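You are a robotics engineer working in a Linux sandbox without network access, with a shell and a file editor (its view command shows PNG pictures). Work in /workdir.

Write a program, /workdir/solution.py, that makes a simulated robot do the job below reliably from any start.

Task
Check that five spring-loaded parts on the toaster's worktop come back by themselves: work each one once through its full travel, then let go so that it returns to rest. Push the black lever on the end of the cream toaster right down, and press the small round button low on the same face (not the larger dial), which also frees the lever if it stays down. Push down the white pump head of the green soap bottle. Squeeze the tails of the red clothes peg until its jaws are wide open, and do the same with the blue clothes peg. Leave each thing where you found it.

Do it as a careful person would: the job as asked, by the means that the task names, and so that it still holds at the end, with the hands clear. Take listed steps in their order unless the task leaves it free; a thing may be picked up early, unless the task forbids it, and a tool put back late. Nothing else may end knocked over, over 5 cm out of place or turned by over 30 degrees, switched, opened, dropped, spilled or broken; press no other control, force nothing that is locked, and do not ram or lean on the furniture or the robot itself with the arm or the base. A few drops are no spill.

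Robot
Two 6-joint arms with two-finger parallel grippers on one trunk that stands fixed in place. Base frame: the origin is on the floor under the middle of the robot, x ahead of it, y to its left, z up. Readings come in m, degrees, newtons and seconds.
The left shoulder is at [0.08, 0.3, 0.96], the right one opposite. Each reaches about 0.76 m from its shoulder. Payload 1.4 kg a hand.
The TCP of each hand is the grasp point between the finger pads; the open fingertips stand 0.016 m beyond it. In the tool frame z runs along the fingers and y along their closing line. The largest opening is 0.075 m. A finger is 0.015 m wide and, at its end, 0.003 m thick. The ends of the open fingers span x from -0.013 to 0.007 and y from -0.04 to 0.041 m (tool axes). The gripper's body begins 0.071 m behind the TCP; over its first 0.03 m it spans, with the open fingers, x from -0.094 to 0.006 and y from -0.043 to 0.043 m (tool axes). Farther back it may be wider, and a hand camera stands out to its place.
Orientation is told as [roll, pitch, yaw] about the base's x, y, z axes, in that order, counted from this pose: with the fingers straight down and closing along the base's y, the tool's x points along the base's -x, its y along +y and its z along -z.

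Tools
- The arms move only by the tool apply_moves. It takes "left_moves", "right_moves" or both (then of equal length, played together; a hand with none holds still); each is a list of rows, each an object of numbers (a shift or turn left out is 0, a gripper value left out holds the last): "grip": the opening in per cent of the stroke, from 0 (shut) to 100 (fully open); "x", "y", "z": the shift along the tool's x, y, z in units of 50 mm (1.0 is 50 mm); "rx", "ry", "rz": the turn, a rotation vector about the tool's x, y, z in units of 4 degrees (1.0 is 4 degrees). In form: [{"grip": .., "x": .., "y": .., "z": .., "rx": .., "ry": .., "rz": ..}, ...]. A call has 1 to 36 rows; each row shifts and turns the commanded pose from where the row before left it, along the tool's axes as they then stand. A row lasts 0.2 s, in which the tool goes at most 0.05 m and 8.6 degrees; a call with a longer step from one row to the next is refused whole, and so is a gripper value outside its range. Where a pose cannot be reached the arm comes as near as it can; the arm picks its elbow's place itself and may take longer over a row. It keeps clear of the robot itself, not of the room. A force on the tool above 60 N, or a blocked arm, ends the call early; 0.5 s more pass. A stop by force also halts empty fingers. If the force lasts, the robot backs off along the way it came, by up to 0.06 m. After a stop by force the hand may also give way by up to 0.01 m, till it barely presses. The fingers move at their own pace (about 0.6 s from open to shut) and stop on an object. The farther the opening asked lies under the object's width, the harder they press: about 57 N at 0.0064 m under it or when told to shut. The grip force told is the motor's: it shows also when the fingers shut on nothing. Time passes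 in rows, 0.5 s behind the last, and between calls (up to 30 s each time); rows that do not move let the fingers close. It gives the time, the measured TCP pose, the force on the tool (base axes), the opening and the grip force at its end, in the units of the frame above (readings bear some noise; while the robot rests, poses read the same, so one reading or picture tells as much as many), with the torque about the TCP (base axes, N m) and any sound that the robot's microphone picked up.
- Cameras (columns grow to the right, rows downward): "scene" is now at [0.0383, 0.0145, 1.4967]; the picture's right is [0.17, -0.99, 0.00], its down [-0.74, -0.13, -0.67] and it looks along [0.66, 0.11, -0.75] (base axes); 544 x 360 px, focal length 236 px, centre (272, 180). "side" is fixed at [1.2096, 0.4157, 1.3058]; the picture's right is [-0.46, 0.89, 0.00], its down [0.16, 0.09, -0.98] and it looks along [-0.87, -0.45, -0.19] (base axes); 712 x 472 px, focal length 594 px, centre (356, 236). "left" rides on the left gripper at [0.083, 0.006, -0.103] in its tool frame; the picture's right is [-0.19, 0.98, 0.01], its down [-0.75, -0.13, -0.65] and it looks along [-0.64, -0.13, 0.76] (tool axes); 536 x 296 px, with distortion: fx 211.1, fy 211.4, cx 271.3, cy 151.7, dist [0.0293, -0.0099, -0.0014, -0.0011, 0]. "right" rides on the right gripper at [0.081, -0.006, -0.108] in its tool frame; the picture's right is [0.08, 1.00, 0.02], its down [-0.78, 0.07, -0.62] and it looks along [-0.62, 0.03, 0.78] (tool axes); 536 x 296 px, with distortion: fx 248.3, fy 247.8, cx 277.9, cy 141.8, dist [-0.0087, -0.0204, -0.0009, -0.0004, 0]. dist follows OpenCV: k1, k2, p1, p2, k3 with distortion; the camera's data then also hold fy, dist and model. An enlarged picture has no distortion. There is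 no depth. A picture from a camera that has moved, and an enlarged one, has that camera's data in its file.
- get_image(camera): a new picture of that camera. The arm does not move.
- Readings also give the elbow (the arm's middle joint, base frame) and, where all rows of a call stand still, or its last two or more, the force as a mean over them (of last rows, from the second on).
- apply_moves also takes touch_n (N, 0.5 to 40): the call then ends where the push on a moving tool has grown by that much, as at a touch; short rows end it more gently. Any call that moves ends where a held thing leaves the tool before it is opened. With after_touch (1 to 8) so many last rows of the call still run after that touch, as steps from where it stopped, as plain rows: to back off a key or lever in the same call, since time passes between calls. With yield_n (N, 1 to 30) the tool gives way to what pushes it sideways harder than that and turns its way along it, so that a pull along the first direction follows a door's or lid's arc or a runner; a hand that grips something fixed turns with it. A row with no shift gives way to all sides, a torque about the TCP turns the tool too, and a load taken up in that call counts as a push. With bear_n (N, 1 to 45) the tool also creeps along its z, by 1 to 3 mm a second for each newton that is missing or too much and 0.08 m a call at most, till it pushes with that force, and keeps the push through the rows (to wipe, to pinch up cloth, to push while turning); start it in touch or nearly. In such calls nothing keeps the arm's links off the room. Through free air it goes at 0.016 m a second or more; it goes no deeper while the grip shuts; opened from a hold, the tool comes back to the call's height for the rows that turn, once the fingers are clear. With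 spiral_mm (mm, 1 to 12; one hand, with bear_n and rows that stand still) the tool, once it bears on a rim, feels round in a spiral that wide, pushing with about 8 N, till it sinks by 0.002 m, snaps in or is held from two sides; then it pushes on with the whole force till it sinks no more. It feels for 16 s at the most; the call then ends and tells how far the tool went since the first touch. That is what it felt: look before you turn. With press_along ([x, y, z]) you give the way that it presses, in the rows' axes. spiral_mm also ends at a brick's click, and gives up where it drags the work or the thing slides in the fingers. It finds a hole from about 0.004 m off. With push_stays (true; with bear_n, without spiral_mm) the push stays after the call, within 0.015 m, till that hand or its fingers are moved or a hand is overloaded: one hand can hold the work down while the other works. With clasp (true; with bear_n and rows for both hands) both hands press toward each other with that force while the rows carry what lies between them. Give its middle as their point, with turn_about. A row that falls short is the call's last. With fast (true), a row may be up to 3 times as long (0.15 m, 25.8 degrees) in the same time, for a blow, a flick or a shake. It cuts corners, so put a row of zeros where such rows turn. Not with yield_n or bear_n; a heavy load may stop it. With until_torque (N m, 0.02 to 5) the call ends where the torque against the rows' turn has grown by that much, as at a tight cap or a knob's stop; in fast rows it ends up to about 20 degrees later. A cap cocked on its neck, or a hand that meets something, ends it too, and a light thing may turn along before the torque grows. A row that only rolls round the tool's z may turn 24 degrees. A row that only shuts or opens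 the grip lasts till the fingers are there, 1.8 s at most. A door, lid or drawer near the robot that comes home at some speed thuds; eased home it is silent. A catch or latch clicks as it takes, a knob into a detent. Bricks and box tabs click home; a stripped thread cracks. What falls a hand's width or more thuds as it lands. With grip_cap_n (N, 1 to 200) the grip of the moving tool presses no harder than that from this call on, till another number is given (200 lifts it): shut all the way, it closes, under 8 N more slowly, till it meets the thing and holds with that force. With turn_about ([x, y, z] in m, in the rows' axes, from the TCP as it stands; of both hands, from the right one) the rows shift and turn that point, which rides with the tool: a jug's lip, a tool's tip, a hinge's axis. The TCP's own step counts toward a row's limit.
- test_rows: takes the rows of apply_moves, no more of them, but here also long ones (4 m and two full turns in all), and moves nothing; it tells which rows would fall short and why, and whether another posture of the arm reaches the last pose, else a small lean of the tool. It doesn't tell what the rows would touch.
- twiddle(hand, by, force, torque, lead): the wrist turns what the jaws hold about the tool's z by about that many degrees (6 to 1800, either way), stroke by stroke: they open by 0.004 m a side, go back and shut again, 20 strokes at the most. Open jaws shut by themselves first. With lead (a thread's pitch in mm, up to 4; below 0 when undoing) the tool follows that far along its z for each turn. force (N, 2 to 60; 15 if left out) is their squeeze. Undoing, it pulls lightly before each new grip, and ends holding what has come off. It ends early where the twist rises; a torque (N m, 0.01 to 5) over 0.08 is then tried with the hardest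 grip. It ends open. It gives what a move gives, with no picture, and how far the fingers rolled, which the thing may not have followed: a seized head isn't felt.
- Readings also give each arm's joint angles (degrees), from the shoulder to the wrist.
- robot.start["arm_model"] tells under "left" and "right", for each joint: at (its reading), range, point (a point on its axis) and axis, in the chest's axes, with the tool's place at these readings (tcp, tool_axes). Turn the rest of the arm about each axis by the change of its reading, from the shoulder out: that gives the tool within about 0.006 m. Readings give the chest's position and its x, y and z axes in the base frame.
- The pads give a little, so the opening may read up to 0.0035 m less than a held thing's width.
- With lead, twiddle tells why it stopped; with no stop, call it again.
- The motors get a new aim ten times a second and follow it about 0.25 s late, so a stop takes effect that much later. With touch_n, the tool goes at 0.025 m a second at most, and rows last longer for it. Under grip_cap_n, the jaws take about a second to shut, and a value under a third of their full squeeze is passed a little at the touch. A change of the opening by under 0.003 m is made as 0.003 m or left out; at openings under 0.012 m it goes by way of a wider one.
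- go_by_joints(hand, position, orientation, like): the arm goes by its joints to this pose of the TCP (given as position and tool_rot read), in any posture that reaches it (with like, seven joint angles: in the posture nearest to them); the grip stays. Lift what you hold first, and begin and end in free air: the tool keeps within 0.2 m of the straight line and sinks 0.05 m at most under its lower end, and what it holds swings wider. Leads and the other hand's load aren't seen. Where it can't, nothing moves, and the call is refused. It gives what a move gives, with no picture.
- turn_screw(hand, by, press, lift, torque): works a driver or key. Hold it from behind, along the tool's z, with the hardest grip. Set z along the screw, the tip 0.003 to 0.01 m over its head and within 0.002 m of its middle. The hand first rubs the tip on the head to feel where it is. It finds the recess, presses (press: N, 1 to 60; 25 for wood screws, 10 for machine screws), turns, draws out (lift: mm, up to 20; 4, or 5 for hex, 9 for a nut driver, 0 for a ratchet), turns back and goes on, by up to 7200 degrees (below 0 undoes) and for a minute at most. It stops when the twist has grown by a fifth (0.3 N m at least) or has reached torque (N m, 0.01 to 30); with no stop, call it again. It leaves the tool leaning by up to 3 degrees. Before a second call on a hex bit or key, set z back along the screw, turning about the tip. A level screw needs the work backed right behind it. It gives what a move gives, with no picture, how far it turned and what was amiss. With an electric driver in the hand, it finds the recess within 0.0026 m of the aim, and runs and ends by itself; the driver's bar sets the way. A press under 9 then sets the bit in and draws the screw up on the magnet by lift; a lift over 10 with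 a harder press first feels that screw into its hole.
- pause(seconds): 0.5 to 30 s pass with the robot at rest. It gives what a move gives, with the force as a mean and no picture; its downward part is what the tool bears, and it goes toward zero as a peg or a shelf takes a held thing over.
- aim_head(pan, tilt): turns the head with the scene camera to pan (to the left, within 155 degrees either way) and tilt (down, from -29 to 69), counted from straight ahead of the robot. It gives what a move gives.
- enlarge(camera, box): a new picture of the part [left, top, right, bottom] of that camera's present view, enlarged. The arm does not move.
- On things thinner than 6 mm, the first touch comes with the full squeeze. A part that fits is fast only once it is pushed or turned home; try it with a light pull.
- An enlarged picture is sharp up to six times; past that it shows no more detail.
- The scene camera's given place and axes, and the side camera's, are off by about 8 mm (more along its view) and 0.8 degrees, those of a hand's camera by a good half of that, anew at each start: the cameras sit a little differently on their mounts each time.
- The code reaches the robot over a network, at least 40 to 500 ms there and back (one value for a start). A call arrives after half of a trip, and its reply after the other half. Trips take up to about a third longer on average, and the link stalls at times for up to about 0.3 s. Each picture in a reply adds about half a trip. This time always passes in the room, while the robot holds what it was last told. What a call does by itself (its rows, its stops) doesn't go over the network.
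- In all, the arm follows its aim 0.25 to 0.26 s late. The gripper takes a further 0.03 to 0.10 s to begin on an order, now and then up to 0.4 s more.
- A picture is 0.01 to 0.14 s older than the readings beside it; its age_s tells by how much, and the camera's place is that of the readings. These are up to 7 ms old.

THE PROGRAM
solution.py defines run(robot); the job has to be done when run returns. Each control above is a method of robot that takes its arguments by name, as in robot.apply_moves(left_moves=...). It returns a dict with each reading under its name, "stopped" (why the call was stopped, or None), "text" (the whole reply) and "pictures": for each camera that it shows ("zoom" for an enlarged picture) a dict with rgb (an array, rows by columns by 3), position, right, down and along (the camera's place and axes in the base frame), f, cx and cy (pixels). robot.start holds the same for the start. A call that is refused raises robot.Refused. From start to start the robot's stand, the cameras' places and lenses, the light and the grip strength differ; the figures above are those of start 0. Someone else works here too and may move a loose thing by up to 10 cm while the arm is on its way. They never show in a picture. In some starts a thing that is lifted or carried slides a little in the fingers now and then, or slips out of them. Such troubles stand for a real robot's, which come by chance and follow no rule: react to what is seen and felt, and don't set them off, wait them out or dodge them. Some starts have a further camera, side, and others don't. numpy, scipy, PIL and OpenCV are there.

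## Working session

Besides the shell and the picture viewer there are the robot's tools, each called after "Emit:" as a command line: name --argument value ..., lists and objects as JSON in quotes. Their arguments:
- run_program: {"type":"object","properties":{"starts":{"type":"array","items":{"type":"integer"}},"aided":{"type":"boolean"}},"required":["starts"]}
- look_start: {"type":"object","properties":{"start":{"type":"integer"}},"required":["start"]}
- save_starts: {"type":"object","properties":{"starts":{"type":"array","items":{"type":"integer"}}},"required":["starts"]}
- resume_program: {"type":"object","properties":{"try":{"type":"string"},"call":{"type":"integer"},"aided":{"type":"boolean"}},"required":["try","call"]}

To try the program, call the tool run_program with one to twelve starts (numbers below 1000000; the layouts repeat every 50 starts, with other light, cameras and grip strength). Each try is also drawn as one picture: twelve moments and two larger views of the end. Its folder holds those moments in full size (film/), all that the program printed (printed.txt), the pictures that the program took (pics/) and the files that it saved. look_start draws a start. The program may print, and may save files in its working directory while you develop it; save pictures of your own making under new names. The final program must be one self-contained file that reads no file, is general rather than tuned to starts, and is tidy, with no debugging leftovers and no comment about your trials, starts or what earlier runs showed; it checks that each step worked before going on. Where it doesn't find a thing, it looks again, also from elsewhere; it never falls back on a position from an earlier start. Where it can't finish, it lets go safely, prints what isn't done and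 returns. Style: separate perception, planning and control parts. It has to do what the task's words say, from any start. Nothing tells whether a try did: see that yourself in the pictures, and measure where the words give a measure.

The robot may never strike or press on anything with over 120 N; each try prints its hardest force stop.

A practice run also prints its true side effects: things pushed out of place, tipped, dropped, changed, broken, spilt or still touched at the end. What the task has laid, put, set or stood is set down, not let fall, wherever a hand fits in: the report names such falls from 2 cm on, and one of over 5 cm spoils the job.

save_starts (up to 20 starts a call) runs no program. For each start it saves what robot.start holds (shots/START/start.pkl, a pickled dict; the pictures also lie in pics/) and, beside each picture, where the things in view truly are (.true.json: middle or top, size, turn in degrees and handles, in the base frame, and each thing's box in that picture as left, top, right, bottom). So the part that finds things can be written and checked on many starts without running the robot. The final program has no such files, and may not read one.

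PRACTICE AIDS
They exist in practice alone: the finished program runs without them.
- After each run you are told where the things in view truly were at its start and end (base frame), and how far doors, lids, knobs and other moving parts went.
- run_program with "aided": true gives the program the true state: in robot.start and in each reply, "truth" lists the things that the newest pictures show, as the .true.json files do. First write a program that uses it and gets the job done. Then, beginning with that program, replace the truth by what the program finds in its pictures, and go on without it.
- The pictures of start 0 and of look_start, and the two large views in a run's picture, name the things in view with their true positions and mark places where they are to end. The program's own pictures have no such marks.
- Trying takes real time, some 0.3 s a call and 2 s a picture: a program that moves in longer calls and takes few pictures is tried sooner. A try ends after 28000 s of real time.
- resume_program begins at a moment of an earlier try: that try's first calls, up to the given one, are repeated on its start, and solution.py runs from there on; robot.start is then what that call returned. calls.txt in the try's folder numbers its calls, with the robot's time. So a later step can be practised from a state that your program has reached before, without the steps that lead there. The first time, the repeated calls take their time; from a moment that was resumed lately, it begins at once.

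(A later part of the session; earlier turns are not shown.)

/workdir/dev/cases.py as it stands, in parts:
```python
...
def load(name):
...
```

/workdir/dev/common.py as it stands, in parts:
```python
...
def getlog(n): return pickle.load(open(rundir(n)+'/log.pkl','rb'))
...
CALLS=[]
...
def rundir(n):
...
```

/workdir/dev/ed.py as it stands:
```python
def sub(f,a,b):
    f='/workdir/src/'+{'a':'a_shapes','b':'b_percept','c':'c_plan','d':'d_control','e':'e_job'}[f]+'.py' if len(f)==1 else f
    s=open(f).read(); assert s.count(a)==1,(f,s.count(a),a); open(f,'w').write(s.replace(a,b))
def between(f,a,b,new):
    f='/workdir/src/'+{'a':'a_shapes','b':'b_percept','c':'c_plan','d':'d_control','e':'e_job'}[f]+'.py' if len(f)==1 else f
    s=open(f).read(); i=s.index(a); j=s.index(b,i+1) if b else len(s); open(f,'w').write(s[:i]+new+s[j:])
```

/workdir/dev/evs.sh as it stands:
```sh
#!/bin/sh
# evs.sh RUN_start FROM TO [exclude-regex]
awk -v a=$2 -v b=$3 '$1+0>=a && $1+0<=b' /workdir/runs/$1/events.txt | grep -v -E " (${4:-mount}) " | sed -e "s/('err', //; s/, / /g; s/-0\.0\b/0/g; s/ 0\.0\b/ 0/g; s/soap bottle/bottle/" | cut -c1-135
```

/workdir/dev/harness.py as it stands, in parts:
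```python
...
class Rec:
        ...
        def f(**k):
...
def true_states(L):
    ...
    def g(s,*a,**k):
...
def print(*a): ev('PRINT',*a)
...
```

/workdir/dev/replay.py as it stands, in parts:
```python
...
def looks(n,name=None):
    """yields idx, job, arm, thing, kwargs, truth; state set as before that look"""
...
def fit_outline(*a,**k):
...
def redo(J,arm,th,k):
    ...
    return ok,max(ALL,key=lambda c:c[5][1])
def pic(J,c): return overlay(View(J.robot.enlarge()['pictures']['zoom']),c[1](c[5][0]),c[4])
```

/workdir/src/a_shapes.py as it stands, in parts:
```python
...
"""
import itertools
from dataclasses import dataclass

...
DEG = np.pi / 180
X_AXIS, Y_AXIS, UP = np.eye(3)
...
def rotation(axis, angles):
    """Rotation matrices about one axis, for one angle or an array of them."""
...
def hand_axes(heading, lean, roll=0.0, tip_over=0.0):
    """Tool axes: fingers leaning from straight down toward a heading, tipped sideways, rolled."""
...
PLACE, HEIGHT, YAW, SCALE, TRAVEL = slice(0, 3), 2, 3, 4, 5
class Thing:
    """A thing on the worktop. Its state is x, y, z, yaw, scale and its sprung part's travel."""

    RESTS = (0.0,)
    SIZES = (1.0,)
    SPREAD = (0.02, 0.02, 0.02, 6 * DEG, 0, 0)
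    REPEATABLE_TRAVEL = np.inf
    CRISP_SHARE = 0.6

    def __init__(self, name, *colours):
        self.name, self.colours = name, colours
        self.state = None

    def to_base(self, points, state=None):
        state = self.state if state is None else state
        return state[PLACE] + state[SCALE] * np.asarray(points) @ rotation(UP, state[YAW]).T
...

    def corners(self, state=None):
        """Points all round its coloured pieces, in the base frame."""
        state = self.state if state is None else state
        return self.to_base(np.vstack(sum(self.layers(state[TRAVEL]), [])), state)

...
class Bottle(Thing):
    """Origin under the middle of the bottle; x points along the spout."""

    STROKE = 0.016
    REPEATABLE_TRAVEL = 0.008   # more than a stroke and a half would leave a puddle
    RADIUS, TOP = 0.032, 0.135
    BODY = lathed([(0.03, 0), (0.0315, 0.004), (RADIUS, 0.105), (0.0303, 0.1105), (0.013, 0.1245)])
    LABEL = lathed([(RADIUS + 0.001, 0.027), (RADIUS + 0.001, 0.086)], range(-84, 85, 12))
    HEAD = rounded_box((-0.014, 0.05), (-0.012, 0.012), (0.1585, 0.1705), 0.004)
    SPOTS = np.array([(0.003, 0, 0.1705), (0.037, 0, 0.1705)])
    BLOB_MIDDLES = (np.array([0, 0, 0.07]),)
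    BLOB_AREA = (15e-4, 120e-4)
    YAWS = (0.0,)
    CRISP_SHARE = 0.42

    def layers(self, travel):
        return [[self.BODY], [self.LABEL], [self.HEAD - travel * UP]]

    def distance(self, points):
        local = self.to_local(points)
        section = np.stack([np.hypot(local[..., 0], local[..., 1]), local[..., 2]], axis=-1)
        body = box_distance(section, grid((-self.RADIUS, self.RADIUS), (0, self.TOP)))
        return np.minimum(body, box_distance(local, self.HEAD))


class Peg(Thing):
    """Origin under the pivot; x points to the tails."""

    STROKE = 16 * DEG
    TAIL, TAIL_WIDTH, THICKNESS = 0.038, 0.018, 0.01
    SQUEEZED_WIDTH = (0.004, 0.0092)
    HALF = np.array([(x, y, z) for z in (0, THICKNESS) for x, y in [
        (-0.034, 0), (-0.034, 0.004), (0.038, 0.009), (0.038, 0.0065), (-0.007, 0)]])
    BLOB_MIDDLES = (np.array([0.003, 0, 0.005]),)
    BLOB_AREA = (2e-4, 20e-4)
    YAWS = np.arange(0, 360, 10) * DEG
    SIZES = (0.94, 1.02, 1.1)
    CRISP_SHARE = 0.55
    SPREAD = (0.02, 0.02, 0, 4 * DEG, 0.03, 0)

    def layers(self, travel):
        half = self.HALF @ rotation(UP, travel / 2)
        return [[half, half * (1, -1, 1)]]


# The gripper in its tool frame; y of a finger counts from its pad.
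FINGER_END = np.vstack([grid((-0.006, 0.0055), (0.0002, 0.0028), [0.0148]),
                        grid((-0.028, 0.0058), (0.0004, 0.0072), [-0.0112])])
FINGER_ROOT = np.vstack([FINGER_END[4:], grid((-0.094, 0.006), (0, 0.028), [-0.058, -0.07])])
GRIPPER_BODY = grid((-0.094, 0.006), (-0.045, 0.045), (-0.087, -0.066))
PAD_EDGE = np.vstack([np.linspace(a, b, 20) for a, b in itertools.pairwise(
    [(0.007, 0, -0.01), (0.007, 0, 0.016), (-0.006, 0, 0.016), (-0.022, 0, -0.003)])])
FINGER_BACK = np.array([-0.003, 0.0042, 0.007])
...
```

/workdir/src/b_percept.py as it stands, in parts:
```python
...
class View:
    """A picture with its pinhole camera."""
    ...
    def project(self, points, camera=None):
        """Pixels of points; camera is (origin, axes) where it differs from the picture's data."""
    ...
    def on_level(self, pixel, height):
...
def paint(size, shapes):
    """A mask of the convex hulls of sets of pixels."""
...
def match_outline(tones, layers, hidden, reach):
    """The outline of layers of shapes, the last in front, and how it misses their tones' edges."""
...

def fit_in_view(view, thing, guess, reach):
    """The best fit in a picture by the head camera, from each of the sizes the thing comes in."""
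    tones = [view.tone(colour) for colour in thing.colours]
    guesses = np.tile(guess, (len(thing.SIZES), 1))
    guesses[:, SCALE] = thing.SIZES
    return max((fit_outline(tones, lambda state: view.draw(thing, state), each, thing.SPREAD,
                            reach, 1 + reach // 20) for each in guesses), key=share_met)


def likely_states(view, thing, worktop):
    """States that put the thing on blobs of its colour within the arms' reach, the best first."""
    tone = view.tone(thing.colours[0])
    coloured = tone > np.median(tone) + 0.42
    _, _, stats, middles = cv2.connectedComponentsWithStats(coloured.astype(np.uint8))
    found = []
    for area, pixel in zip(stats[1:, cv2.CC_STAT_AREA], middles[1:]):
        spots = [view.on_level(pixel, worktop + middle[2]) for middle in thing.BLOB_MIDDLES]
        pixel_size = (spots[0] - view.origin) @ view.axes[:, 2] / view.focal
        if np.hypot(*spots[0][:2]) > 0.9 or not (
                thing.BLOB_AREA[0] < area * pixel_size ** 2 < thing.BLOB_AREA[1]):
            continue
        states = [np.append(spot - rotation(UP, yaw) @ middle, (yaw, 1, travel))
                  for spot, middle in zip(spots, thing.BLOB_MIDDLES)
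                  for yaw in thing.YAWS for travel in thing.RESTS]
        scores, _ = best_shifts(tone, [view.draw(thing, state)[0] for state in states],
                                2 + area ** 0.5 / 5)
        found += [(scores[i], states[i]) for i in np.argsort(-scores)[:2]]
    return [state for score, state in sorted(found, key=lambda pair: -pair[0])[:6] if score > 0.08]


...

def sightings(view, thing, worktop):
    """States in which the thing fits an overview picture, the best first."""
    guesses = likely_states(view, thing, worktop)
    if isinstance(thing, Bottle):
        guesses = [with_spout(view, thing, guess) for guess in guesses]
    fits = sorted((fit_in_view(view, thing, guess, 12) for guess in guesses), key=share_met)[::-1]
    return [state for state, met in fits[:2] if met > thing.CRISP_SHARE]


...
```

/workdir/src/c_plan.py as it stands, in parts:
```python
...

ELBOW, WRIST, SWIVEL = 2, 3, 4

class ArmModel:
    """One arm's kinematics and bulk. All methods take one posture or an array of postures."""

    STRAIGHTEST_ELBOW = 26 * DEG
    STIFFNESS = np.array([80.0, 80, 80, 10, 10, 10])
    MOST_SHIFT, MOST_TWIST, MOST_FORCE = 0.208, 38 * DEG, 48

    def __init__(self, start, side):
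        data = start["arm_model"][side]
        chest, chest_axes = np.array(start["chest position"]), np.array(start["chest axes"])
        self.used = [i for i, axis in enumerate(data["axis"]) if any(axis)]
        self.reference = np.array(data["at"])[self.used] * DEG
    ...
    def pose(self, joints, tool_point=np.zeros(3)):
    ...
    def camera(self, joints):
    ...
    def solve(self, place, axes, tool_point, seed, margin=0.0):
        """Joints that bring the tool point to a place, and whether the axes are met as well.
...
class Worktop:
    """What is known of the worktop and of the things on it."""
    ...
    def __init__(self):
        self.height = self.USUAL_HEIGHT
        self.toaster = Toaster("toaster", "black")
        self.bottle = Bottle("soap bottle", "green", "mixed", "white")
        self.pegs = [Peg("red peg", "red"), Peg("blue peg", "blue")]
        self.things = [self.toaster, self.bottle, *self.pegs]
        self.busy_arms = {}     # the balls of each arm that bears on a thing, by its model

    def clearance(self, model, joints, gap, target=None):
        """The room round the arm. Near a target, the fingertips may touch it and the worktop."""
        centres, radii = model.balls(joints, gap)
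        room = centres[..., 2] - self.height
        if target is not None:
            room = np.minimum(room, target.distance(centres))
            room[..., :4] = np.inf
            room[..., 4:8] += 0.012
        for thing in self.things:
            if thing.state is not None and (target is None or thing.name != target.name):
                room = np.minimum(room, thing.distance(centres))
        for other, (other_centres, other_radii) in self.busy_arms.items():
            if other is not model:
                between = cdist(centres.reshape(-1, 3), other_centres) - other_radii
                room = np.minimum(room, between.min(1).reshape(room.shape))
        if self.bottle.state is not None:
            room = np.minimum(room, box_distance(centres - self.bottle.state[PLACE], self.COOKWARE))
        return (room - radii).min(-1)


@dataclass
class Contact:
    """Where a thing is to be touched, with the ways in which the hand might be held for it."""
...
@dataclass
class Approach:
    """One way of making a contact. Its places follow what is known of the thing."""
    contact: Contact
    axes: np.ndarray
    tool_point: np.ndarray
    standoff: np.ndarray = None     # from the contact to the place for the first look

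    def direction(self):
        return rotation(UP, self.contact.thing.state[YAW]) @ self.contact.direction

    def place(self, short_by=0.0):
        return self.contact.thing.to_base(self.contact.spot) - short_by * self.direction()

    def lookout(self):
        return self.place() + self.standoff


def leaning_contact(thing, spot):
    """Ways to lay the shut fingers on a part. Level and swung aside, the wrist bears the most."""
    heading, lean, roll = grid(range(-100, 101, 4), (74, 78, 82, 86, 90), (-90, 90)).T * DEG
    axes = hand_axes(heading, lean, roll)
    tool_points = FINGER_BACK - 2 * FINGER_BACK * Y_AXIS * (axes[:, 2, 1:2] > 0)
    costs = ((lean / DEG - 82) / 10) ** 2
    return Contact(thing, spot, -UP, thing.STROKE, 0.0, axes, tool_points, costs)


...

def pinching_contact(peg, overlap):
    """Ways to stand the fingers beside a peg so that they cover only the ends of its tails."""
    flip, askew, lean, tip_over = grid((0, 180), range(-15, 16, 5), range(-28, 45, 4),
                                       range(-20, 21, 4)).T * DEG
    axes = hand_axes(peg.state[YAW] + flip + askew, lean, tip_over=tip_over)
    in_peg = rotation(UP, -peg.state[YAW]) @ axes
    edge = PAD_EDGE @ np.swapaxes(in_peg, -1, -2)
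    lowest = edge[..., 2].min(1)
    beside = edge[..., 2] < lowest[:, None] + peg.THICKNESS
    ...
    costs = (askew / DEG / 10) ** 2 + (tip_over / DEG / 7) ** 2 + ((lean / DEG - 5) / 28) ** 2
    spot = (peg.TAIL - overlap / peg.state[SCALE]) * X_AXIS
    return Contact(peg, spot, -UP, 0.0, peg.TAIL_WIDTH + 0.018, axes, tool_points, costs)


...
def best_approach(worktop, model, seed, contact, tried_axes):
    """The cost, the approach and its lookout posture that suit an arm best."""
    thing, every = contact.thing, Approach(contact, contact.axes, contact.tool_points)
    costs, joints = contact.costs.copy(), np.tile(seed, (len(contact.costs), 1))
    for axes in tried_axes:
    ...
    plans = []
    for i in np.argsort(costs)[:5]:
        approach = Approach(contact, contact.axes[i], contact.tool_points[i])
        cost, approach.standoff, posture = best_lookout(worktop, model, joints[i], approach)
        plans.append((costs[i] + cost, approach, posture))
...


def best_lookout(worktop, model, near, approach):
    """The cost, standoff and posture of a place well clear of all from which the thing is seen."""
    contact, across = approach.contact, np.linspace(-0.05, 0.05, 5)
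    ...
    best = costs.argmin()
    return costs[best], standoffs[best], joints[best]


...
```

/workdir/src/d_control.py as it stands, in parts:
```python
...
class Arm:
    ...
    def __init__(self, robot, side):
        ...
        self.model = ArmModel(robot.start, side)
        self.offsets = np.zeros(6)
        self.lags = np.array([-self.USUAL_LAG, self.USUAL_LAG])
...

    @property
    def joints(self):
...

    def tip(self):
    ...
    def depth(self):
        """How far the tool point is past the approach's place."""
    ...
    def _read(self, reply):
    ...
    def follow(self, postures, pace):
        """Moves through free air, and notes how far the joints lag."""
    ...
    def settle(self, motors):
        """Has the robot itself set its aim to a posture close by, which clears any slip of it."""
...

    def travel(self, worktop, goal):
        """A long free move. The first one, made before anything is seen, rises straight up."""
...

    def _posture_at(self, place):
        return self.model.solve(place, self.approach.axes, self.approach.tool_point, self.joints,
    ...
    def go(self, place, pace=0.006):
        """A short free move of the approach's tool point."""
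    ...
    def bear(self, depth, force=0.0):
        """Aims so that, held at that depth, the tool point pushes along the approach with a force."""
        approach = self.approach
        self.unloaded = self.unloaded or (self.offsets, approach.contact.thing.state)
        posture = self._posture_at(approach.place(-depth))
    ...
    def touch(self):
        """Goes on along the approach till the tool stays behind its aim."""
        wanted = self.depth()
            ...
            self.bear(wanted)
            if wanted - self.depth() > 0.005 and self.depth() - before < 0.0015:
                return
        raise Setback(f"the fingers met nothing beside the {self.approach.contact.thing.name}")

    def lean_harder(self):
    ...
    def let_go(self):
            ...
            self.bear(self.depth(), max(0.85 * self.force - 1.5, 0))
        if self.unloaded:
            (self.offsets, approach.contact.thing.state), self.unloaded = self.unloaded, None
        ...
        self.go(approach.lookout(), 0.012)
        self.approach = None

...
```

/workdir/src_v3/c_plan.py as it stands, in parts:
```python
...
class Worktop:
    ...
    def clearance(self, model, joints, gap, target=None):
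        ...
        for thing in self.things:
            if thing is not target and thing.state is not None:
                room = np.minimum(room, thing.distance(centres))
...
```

```bash
cd /workdir && sed -i 's/J.robot.enlarge/J.eyes.robot.enlarge/' dev/replay.py && python3 dev/handtest.py peg 15s0 15s2 15s3 15s7 15s8 && cat > tmp/e4.py <<'EOF'
exec(open('/workdir/dev/ed.py').read())
between('b','            redness = excess','def paint(','''            self.tones = {"mixed": None,
                          "black": np.clip(1.3 - 1.6 * bright / light, 0, 1),
                          "white": rgb.min(-1) / light,
                          "red": np.minimum(3.5 * above_ground(excess(red, green)), 1),
                          "green": np.clip(0.3 + 4.5 * excess(green, np.maximum(red, blue)), -0.3, 1),
                          "blue": np.minimum(4 * above_ground(excess(blue, red)), 1)}
        return self.tones[colour]


def excess(channel, other):
    return (channel - other) / (channel + other + 0.1)


def above_ground(image):
    """How far the narrow parts of an image rise above their surroundings."""
    smooth = cv2.blur(image, (15, 15))
    return image - cv2.morphologyEx(smooth, cv2.MORPH_OPEN, np.ones((161, 161), np.uint8))


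''')
EOF
python3 tmp/e4.py; python3 dev/headtest.py peg 012 015 | sed 's/ tr [0-9.-]*//g; s/ z [0-9-]*//g';python3 dev/handtest.py peg 15s0 15s2 15s3 15s7 15s8
```

```text
15s0 
  165 red  0.95(-66 -7 79.3)o3 0.93(-6 -11 36.8)o4 0.91(1 -1 16.3)o3 
  192 blue 0.95(-66 -33 56.1)o2 0.77(17 -3 5.4)o2 0.84(19 2 3.4)o2 0.85(13 3 6.4)o2 
  215 blue 0.99(-29 56 88.7)o4 0.85(-10 -6 28.2)o5 0.88(3 -1 13.2)o6 0.90(2 1 14.9)o7 0.88(-2 -0 21.1)o8
15s2 
  123 red  0.97(-69 -18 64.8)o3 0.94(-7 -1 39.3)o2 0.86(-2 2 23.2)o2 0.89(-7 4 20.6)o2 0.80(-4 2 17.8)o2 
  154 blue 0.98(-1 -39 63.5)o3 0.86(-1 1 31.3)o3 0.86(3 1 19.3)o4
15s3 
  137 red  0.95(24 -52 65.4)o1 0.83(-3 4 30.3)o1 0.81(1 0 13.1)o1 
  163 blue 0.95(-69 -7 75.3)o1 0.87(-6 6 37.0)o1 0.78(-3 3 7.7)o1 0.82(-5 0 12.6)o1
15s7 
  136 red  0.98(-17 -57 79.1)o3 0.95(-1 1 40.7)o3 0.96(-5 1 27.7)o4 0.92(-7 1 19.6)o5 
  165 blue 0.95(-43 -69 68.9)o2 0.88(-4 1 34.8)o3 0.90(-2 2 17.6)o3
15s8 
  126 red  0.94(8 -57 60.0)o4 0.76(-7 2 23.2)o4 0.78(-2 1 15.8)o4 
  154 blue 1.00(-38 -40 57.0)o4 0.94(-8 -1 34.3)o3 0.94(-3 1 18.8)o4
012_start5 red peg: met 1.00 yaw 0.6..0.7 scale -1.3..-0.9 | blue peg: met 1.00 yaw 0.8..0.9 scale -0.1..1.2 |
012_start9 red peg: met 1.00 yaw -0.2..-0.1 scale -1.0..-0.5 | blue peg: met 0.98 yaw 0.9..1.0 scale -4.5..-3.0 |
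015_start0 red peg: met 1.00 yaw -1.0..-1.0 scale -1.2..-1.0 | blue peg: met 1.00 yaw -0.9..-0.9 scale -2.0..-1.9 |
015_start2 red peg: met 1.00 yaw -0.9..-0.9 scale -1.5..-0.9 | blue peg: met 0.58 yaw -0.5..175.9 scale -2.5..-1.4 |
015_start3 red peg: met 1.00 yaw 0.1..0.1 scale -0.5..-0.4 | blue peg: met 0.96 yaw -0.2..-0.1 scale -3.2..-1.9 |
015_start6 red peg: met 0.97 yaw -1.0..-1.0 scale -3.0..-2.1 | blue peg: met 1.00 yaw -1.1..-1.1 scale -1.6..-0.9 |
015_start7 red peg: met 1.00 yaw -0.4..-0.3 scale -2.1..-2.0 | blue peg: met 0.99 yaw -0.5..-0.4 scale -2.8..-2.4 |
015_start8 red peg: met 1.00 yaw -0.5..-0.5 scale 0.4..0.6 | blue peg: met 0.99 yaw -0.2..-0.1 scale -1.3..0.6 |
15s0 
  165 red  0.95(-67 -7 80.0)o3 0.93(-6 -11 37.2)o4 0.90(0 -1 16.4)o4 
  192 blue 0.99(-65 -33 55.5)o2 0.89(18 -2 2.3)o2 0.91(19 2 3.3)o3 0.92(13 2 6.3)o2 
  215 blue 1.00(-29 56 87.9)o3 0.85(-9 -6 26.9)o5 0.90(5 -0 11.1)o6 0.91(2 1 14.8)o7 0.87(1 0 17.4)o8
15s2 
  123 red  0.97(-69 -18 65.0)o3 0.94(-8 -1 40.2)o3 0.80(-4 2 24.6)o4 0.82(-9 4 23.5)o6 0.89(-7 2 20.5)o7 
  154 blue 0.94(-0 -39 64.7)o3 0.87(-0 1 31.7)o3 0.86(4 1 19.8)o4
15s3 
  137 red  0.98(24 -52 66.4)o1 0.85(-3 3 30.3)o1 0.80(1 0 12.6)o2 
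  163 blue 0.96(-69 -7 74.1)o2 0.93(1 6 32.6)o3 0.86(1 1 6.0)o4 0.90(1 -1 10.1)o4
15s7 
  136 red  0.97(-17 -57 78.2)o3 0.94(-1 0 40.6)o4 0.96(-5 1 28.0)o4 0.92(-10 1 21.9)o6 
  165 blue 0.98(-43 -69 68.5)o2 0.87(-4 1 34.2)o3 0.91(-1 2 16.8)o3
15s8 
  126 red  1.00(8 -56 59.7)o4 0.78(-7 2 23.2)o4 0.81(-2 1 15.8)o4 
  154 blue 1.00(-37 -40 56.8)o4 0.93(-8 -1 34.2)o3 0.94(-3 1 18.7)o4
```

View /workdir/tmp/a.png

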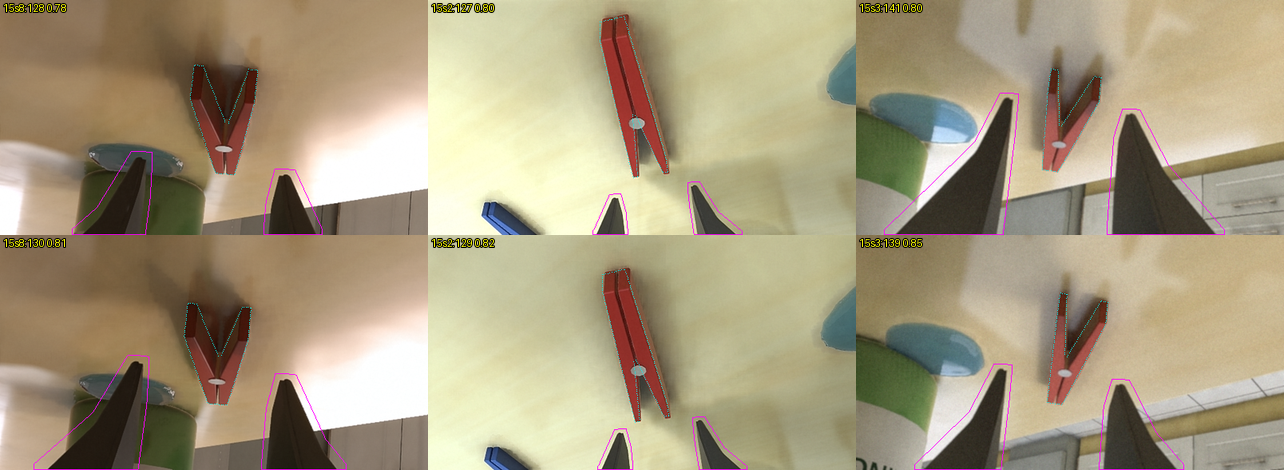

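```bash
cd /workdir && cat > dev/refine2.py <<'EOF'
exec(open('/workdir/dev/replay.py').read())
import re
def refine2(cases,p0,sig,setshape,iters=5):
    # cases: [tones, draw, guess, spread, hidden, x]
    p=np.array(p0,float); p0=p.copy(); sig=np.array(sig,float)*np.ones(len(p))
    for it in range(iters):
        H=np.eye(len(p)); g=-(p-p0)/sig; rms=[]; bl=[]
        for c in cases:
            tone,draw,guess,spread,hidden,x=c[:6]; fr=np.diag(spread)[np.asarray(spread)>0]; bleed=c[6] if len(c)>6 else 0
            hidden=np.zeros(tone[0].shape,np.uint8) if hidden is None else hidden
            P=lambda x:np.vstack(sum(draw(x),[]))
            setshape(p)
            for k in range(3):
                b,n,m,cl=match_outline(tone,draw(x),hidden,5); m=m-bleed; w=cl/(1+(m/1.2)**2)*min(1,100/len(m)); p_=P(x)
                A=np.vstack([[(b@(P(x+.01*f)-p_)*n).sum(1)/.01 for f in fr],np.ones(len(m))]); u=np.append(np.linalg.pinv(fr.T)@(x-guess),bleed)
                N=A*w@A.T+np.eye(len(A)); r=A*w@m-u
                if k<2: d=np.linalg.solve(N,r); x=x+d[:-1]@fr; bleed+=d[-1]
            c[5:]=[x,bleed]; B=[]
            for j in range(len(p)):
                q=p.copy(); q[j]+=.01*sig[j]; setshape(q); B.append((b@(P(x)-p_)*n).sum(1)/.01)
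            B=np.array(B); C=B*w@A.T; H+=B*w@B.T-C@np.linalg.solve(N,C.T); g+=B*w@m-C@np.linalg.solve(N,r); rms.append(np.mean(np.minimum(abs(m),3))); bl.append(bleed)
        p+=np.linalg.solve(H,g)*sig; print(it,np.mean(rms).round(3),np.mean(bl).round(2),(p*1e3).round(2))
    setshape(p); return p
def peg_cases(runs):
    cases=[]
    for n in runs:
        d=rundir(n); log=getlog(n); F=pickle.load(open(d+'/fits.pkl','rb'))[0]; W=Worktop(); seen=set()
        for e in open(d+'/events.txt'):
            m=re.match(r' *(\d+) head ([a-z]+ peg) \[',e)
            if not m or m[2] in seen: continue
            seen.add(m[2]); i=int(m[1]); th=[t for t in W.things if t.name==m[2]][0]; S={}
            for c,k,r in log[:i+1]: S.update(true_states(r.get('truth',[])))
            v=View(log[i][2]['pictures']['zoom']); g=max(F[i],key=lambda f:f[0])[4].copy(); g[4]=S[th.name][4]; g[5]=0
            g[:3]=v.on_level(v.project(g[:3]),S[th.name][2])
            fit_outline([v.tone(th.colours[0])],lambda s,v=v,th=th:v.draw(th,s),g,(.02,.02,0,4*DEG,0.01,0),30,2); c=CALLS[0]
            if c[5][1]>.8: cases.append([*c[:5],c[5][0]])
        if n.startswith('12'): continue
        cnt={}
        for idx,J,arm,th,k,tr in looks(n,'peg'):
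            cnt[th.name]=cnt.get(th.name,0)+1
            if cnt[th.name]>3: continue
            if k['rough']: th.state[4]=tr[4]; th.state[5]=0
            else: th.state,arm.offsets=prev
            ok,c=redo(J,arm,th,k); prev=th.state,arm.offsets
            if k['rough']: g0=c[2]
            v=View(log[idx][2]['pictures']['zoom']); import copy; mod=copy.copy(arm.model)
            cases.append([c[0],lambda x,v=v,th=th,mod=mod,mo=arm.motors.copy():v.draw(th,x[:6],mod.camera(mo+x[6:])),g0,np.r_[.01,.01,.007,1.5*DEG,0,0,J.eyes.OFFSET_SPREAD],c[4],c[5][0]])
    return cases
EOF
cat > tmp/rp.py <<'EOF'
exec(open('/workdir/dev/refine2.py').read())
C=peg_cases('12s5 12s9 15s0 15s2 15s3 15s6 15s7 15s8'.split()); print(len(C))
def setshape(p):
    jx,jy,ty,ti,my,tj,tt,b,ix=p
    out=np.array([(jx,0),(jx,jy),(0,my),(0.038,ty),(0.038,ti),(ix,0)]); inn=out+b*np.array([(1,0),(1,-1),(0,-1),(-1,-1),(-1,1),(-6,0)])
    T=lambda x:tj+(tt-tj)*(x+.034)/.072
    Peg.HALF=np.array([(x,y,z) for x,y in out for z in (b,T(x)-b)]+[(x,y,z) for x,y in inn for z in (0,T(x))])
refine2(C,np.array([-34,4,9,6.5,6.45,10,10,.3,-7])*1e-3,1e-3,setshape,7)
print([np.abs(c[5][6:]/DEG).max().round(1) for c in C if len(c[5])>6])
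EOF
python3 tmp/rp.py | sed 's/np.float64//g'
```

```text
51
0 0.561 0.63 [-33.48   3.86   8.78   6.31   6.52   9.87  10.     0.26  -4.35]
1 0.436 0.46 [-33.49   3.83   8.74   6.31   6.52   9.86   9.92   0.23  -3.08]
2 0.412 0.42 [-33.51   3.81   8.73   6.32   6.51   9.92   9.93   0.24  -2.51]
3 0.403 0.43 [-33.51   3.8    8.73   6.33   6.51  10.03  10.01   0.27  -2.12]
4 0.398 0.43 [-33.5    3.8    8.73   6.33   6.5   10.06  10.02   0.28  -1.95]
5 0.398 0.43 [-33.5    3.8    8.72   6.33   6.5   10.14  10.11   0.33  -1.89]
6 0.394 0.44 [-33.5    3.8    8.73   6.32   6.5   10.21  10.17   0.36  -1.84]
[(2.9), (5.5), (4.4), (1.8), (1.8), (1.9), (2.3), (3.3), (6.2), (2.4), (4.8), (4.3), (0.9), (1.7), (1.7), (2.5), (3.8), (4.7), (1.1), (4.3), (1.0), (3.7), (5.0), (4.9), (2.2), (5.1), (5.7), (1.5), (4.1), (4.2), (4.1), (3.9), (3.9), (4.2), (3.3), (3.7)]
```

```bash
cd /workdir && cat > tmp/rp.py <<'EOF'
exec(open('/workdir/dev/refine2.py').read())
C=peg_cases('12s5 12s9 15s0 15s2 15s3 15s6 15s7 15s8'.split()); print(len(C))
def setshape(p):
    jx,jy,ty,ti,my,t,ix,mx=p
    Peg.HALF=np.array([(x,y,z) for x,y in [(jx,0),(jx,jy),(mx,my),(0.038,ty),(0.038,ti),(ix,0)] for z in (0,t)])
refine2(C,np.array([-33.5,3.8,8.7,6.3,6.5,9.8,-1.8,0])*1e-3,np.array([1,1,1,1,1,1,2,6])*1e-3,setshape,6)
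print([np.abs(c[5][6:]/DEG).max().round(1) for c in C if len(c[5])>6])
print([(100*(c[5][4]-c[2][4])).round(1) for c in C if len(c[5])==6])
EOF
python3 tmp/rp.py | sed 's/np.float64//g'
```

```text
51
0 0.41 0.31 [-33.45   3.81   8.74   6.32   6.51   9.57  -1.21  -0.01]
1 0.393 0.34 [-33.45   3.8    8.74   6.32   6.5    9.54  -1.03  -0.19]
2 0.391 0.33 [-33.45   3.8    8.74   6.32   6.5    9.52  -0.94  -0.24]
3 0.39 0.33 [-33.45   3.8    8.74   6.32   6.5    9.52  -0.91  -0.24]
4 0.389 0.33 [-33.45   3.8    8.74   6.32   6.5    9.53  -0.91  -0.24]
5 0.389 0.33 [-33.45   3.8    8.74   6.32   6.5    9.53  -0.9   -0.23]
[(3.0), (6.1), (4.6), (1.9), (1.9), (1.9), (2.3), (3.5), (5.9), (2.6), (4.5), (4.4), (0.9), (1.6), (1.3), (2.8), (2.2), (4.8), (1.1), (4.2), (1.0), (3.7), (4.9), (4.0), (2.3), (5.2), (5.8), (1.4), (4.1), (4.2), (4.1), (3.9), (3.9), (4.2), (3.2), (3.6)]
[(-0.6), (-0.0), (0.4), (-1.0), (1.2), (1.0), (-2.1), (-1.6), (-1.8), (-0.6), (-0.1), (0.6), (0.5), (1.6), (0.7)]
```

```bash
cd /workdir && sh dev/evs.sh 015_start0 162 181 | grep -v head; python3 - <<'EOF'
import pickle,numpy as np
np.set_printoptions(precision=1,suppress=True,linewidth=200)
F,D,L=pickle.load(open('/workdir/runs/015_start0/fits.pkl','rb'))
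for d in D:
    if 164<=d[0]<=181: print(d[0],np.degrees(d[3]),np.degrees(d[3]-d[4]))
EOF
```

```text
162 plan red peg 4.1 [-67 44 6] tipover 4 askew 0
162 plan red peg 9.7 [50 22 -46] tipover -16 askew -14
163 grip left 0.036 0 rel None [0 0 0 0 0]
165 look red peg [0.8] [-9.2 -11.1 16.5 -1.3 0.5 4.1]) off [-0.2 -0.1 0.1 0.9 -2.5 1.7] rel [-57.1 -7.1 69.0] trav 0.0041
166 go left miss [-2.1 0.6 -1.2] rel [-1.2 -1.8 28.8]
167 look red peg [0.74] [-6.9 -13.7 14.6 -1.1 0.5 4.1]) off [-0.2 -0.4 0.1 1.6 -4.3 2.9] rel [-3.8 -11.0 33.7] trav 0.0041
168 go left miss [0.4 -1.7 0] rel [1.7 -0.1 14.0]
169 look red peg [0.76] [-2.8 -13.4 15.5 -1.2 0.5 4.1]) off [-0.1 -0.4 0 1.1 -3.6 2.1] rel [1.9 -0.9 14.8] trav 0.0041
170 bear 0 rel [0.4 1.1 6.8] F [0.6 0.1 1.3] [0 0 0 0 0]
171 bear 0 rel [-0.3 -2.5 2.6] F [6.6 -3.7 0.6] [0 0 0 0 0]
172 bear 0 rel [1.4 0.3 2.4] F [2.9 -1.9 2.2] [0 0 0 0 0]
173 bear 0 rel [1.1 0 1.7] F [3.8 -1.8 4.6] [0 0 0 0 0]
174 bear 0 rel [1.6 -0.3 1.4] F [3.2 -1.5 4.5] [0 0 0 0 0]
175 HEARD/STOP thud None
175 grip left 0.0068 56.9 rel [1.3 -0.3 0.9] [0 0 0 16.0 0]
175 DID squeeze red peg True [('l' 0 0.0068 [1.3 -0.3 0.9])] [0 0 0 16.0 0]
176 grip left 0.0357 0 rel [3.2 2.9 1.7] [0 0 0 0 0]
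178 go left miss [1.9 1.4 13.4] rel [2.5 5.2 35.4]
178 PRINT after the red peg: the left arm is held back
179 go left miss [-2.4 -1.8 -4.0] rel [-54.5 -10.4 66.0]
164 [ 27.5  44.9  44.6  50.9  63.3 -37.2] [ 0.2  0.8 -0.2  0.1 -0.5 -0.4]
166 [ 32.   59.8  26.7  50.7  69.2 -33. ] [ 0.3  1.4 -1.7  0.4  0.5  0.2]
168 [ 32.   62.3  26.3  48.7  71.2 -35.1] [ 0.1  1.7 -2.4  1.2  0.5 -0.6]
170 [ 31.4  63.   26.3  49.   69.6 -33.6] [-0.   0.4  0.   0.2 -0.3  0.2]
171 [ 31.6  61.5  27.1  48.9  70.2 -34.3] [-0.1 -0.8 -0.3  0.1 -0.  -0.4]
172 [ 31.4  63.7  26.3  48.8  69.7 -34.4] [-0.2  1.2 -1.1  0.8 -0.4 -0.2]
173 [ 31.5  64.2  26.3  48.9  69.8 -34.3] [-0.1  1.9 -1.6  1.1 -0.3 -0.1]
174 [ 31.5  64.5  26.3  48.9  69.8 -34.5] [-0.1  2.  -1.3  1.  -0.1 -0.3]
177 [ 31.5  60.3  26.4  47.9  70.2 -33.1] [ 0.3 -1.4  4.2 -2.3  0.2  0.5]
179 [ 28.   52.8  27.1  61.9  67.3 -38.1] [-0.4 -0.8 -0.3  0.3 -0.4 -0.4]
180 [ -8.  -15.1  98.2  61.5  90.5   0.5] [-0.3 -0.5  0.6 -0.6  0.2  0.4]
```

```bash
cd /workdir && cat > tmp/e5.py <<'EOF'
exec(open('/workdir/dev/ed.py').read())
# shapes
sub('a','import itertools\n','import copy\nimport itertools\n')
sub('a','''    SIZES = (1.0,)
''','')
sub('a','''    REPEATABLE_TRAVEL = np.inf
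''','''    MOST_STROKES = 4
''')
sub('a','''    REPEATABLE_TRAVEL = 0.008   # more than a stroke and a half would leave a puddle
''','''    MOST_STROKES = 2    # each one gives a dose of soap
''')
sub('a','(0.003, 0, 0.1705), (0.037, 0, 0.1705)','(0.001, 0, 0.1705), (0.04, 0, 0.1705)')
sub('a','''    def corners(self, state=None):''','''    def variants(self, guess):
        """The states from which a fit has to begin so as not to miss the true one."""
        return [guess]

    def corners(self, state=None):''')
between('a','class Peg(Thing):','# The gripper in its tool frame','''class Peg(Thing):
    """Origin under the pivot; x points to the tails."""

    STROKE = 16 * DEG
    TAIL, TAIL_WIDTH, THICKNESS = 0.038, 0.0175, 0.0095
    SQUEEZED_WIDTH = (0.004, 0.0092)
    HALF = np.array([(x, y, z) for z in (0, THICKNESS) for x, y in [
        (-0.0335, 0), (-0.0335, 0.0038), (0, 0.0065), (0.038, 0.0087), (0.038, 0.0063), (-0.001, 0)]])
    BLOB_MIDDLES = (np.array([0.003, 0, 0.005]),)
    BLOB_AREA = (2e-4, 20e-4)
    YAWS = np.arange(0, 360, 10) * DEG
    SPREAD = (0.02, 0.02, 0, 4 * DEG, 0.03, 0)

    def __init__(self, name, colour):
        super().__init__(name, colour)
        self.overlap = 0.011    # how much of the tails the fingers are to cover

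    def layers(self, travel):
        half = self.HALF @ rotation(UP, travel / 2)
        return [[half, half * (1, -1, 1)]]

    def variants(self, guess):
        return [np.append(guess[PLACE], (guess[YAW] + flip, size, guess[TRAVEL]))
                for flip in (0, np.pi) for size in (0.95, 1.05)]


''')
# perception
between('b','def fit_in_view(','def likely_states','''def fit_in_view(view, thing, guess, reach, hidden=None):
    """The best fit of a thing in a picture by the head camera."""
    tones = [view.tone(colour) for colour in thing.colours]
    return max((fit_outline(tones, lambda state: view.draw(thing, state), variant, thing.SPREAD,
                            reach, 1 + reach // 20, hidden) for variant in thing.variants(guess)),
               key=share_met)


''')
sub('b','def sightings(view, thing, worktop):','def sightings(view, thing, worktop, hidden):')
sub('b','''    fits = sorted((fit_in_view(view, thing, guess, 12) for guess in guesses), key=share_met)[::-1]
    return [state for state, met in fits[:2] if met > thing.CRISP_SHARE]''','''    fits = [fit_in_view(view, thing, guess, 12, hidden) for guess in guesses]
    fits.sort(key=share_met, reverse=True)
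    return [state for state, met in fits[:2] if met > thing.CRISP_SHARE]''')
# planning
sub('c','ELBOW, WRIST, SWIVEL = 2, 3, 4','ELBOW, SWIVEL = 2, 4')
sub('c','STRAIGHTEST_ELBOW = 26','STRAIGHTEST_ELBOW = 31')
sub('c','if thing.state is not None and (target is None or thing.name != target.name):','if thing is not target and thing.state is not None:')
sub('c','''        self.busy_arms = {}     # the balls of each arm that bears on a thing, by its model
''','''        self.busy_arm = None    # the balls of an arm that holds a part down and waits for help
''')
sub('c','''        for other, (other_centres, other_radii) in self.busy_arms.items():
            if other is not model:
                between = cdist(centres.reshape(-1, 3), other_centres) - other_radii
                room = np.minimum(room, between.min(1).reshape(room.shape))
''','''        if self.busy_arm is not None:
            between = cdist(centres.reshape(-1, 3), self.busy_arm[0]) - self.busy_arm[1]
            room = np.minimum(room, between.min(1).reshape(room.shape))
''')
between('c','@dataclass\nclass Approach:','def leaning_contact','''class Approach:
    """One way of making a contact. It keeps its own copy of the thing, as its arm sees it."""

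    def __init__(self, contact, index):
        self.contact, self.thing = contact, copy.copy(contact.thing)
        self.axes, self.tool_point = contact.axes[index], contact.tool_points[index]

    def direction(self):
        return rotation(UP, self.thing.state[YAW]) @ self.contact.direction

    def place(self, short_by=0.0):
        return self.thing.to_base(self.contact.spot) - short_by * self.direction()


''')
sub('c','def pinching_contact(peg, overlap):','def pinching_contact(peg):')
sub('c','peg.TAIL - overlap /','peg.TAIL - peg.overlap /')
sub('c','Approach(contact, contact.axes, contact.tool_points)','Approach(contact, slice(None))')
sub('c','''        approach = Approach(contact, contact.axes[i], contact.tool_points[i])
        cost, approach.standoff, posture = best_lookout''','''        approach = Approach(contact, i)
        cost, posture = best_lookout''')
sub('c','The cost, standoff and posture of a place','The cost and posture of a place')
sub('c','return costs[best], standoffs[best], joints[best]','return costs[best], joints[best]')
# control
s=open('/workdir/src/d_control.py').read().replace('approach.contact.thing','approach.thing'); open('/workdir/src/d_control.py','w').write(s)
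between('d','        self.offsets = np.zeros(6)','    @property','''        self.offsets = self.unloaded_offsets = np.zeros(6)
        self.lags = np.array([-self.USUAL_LAG, self.USUAL_LAG])
        self.sounds, self.approach, self.mount_checked = [], None, False
        self._read(robot.start)
        self.aim, self.force = self.motors, 0.0
        self.trail = way_from_rest(self.model, self.motors)     # None while the arm is at rest
        self.rest = self.trail[0]

''')
open('/workdir/src/c_plan.py','a').write('''def way_from_rest(model, posture):
    """Postures from a rest beside the head's view to a posture, coming straight down on it."""
    outward, (place, axes) = np.sign(model.tcp[1]), model.pose(posture)
    rest, _ = model.solve(model.points[1] + (0.27, 0.04 * outward, 0.12),
                          hand_axes(8 * DEG * outward, 35 * DEG), np.zeros(3), posture)
    above, _ = model.solve(place + 0.09 * UP, axes, np.zeros(3), posture)
    return np.array([rest, above, posture])


''')
between('d','    def travel(self, worktop, goal):','    def _posture_at','''    def set_out(self, path):
        """A long free move from rest."""
        self.trail = path - self.offsets
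        self.follow(path, 0.027)

    def withdraw(self):
        """Goes to rest by the way it came."""
        nearest = np.linalg.norm(self.trail - self.motors, axis=1).argmin()
        self.follow(np.vstack([self.motors, self.trail[nearest::-1]]) + self.offsets, 0.027)
        self.settle(self.rest)
        self.trail = None

''')
sub('d','''        self.unloaded = self.unloaded or (self.offsets, approach.thing.state)
''','')
sub('d','''            if wanted - self.depth() > 0.005 and self.depth() - before < 0.0015:
                return
''','''            if wanted - self.depth() > 0.005 and self.depth() - before < 0.0015:
                self.bear(self.depth() - 0.002)
                return
''')
sub('d','"""Goes on along the approach till the tool stays behind its aim."""','"""Goes on along the approach till the tool stays behind its aim, and eases off again."""')
between('d','        if self.unloaded:','        self.approach = None','''        self.offsets = self.unloaded_offsets
        if self.depth() > -0.018:
            self.go(self.tip() - (self.depth() + 0.022) * approach.direction())
        self.follow(np.array([self.motors, self.trail[-1]]) + self.offsets, 0.012)
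''')
EOF
python3 tmp/e5.py; tail -5 src/c_plan.py | cat -A | tail -4; sed -n '/^def route/,$p' src/c_plan.py | tail -14
```

```text
    above, _ = model.solve(place + 0.09 * UP, axes, np.zeros(3), posture)$
    return np.array([rest, above, posture])$
$
$
    if room[best].min() < min(0.015, room[best, 0] - 0.004, room[best, -1] - 0.004):
        raise Setback("no clear way for the arm")
    return paths[best]


def way_from_rest(model, posture):
    """Postures from a rest beside the head's view to a posture, coming straight down on it."""
    outward, (place, axes) = np.sign(model.tcp[1]), model.pose(posture)
    rest, _ = model.solve(model.points[1] + (0.27, 0.04 * outward, 0.12),
                          hand_axes(8 * DEG * outward, 35 * DEG), np.zeros(3), posture)
    above, _ = model.solve(place + 0.09 * UP, axes, np.zeros(3), posture)
    return np.array([rest, above, posture])
```

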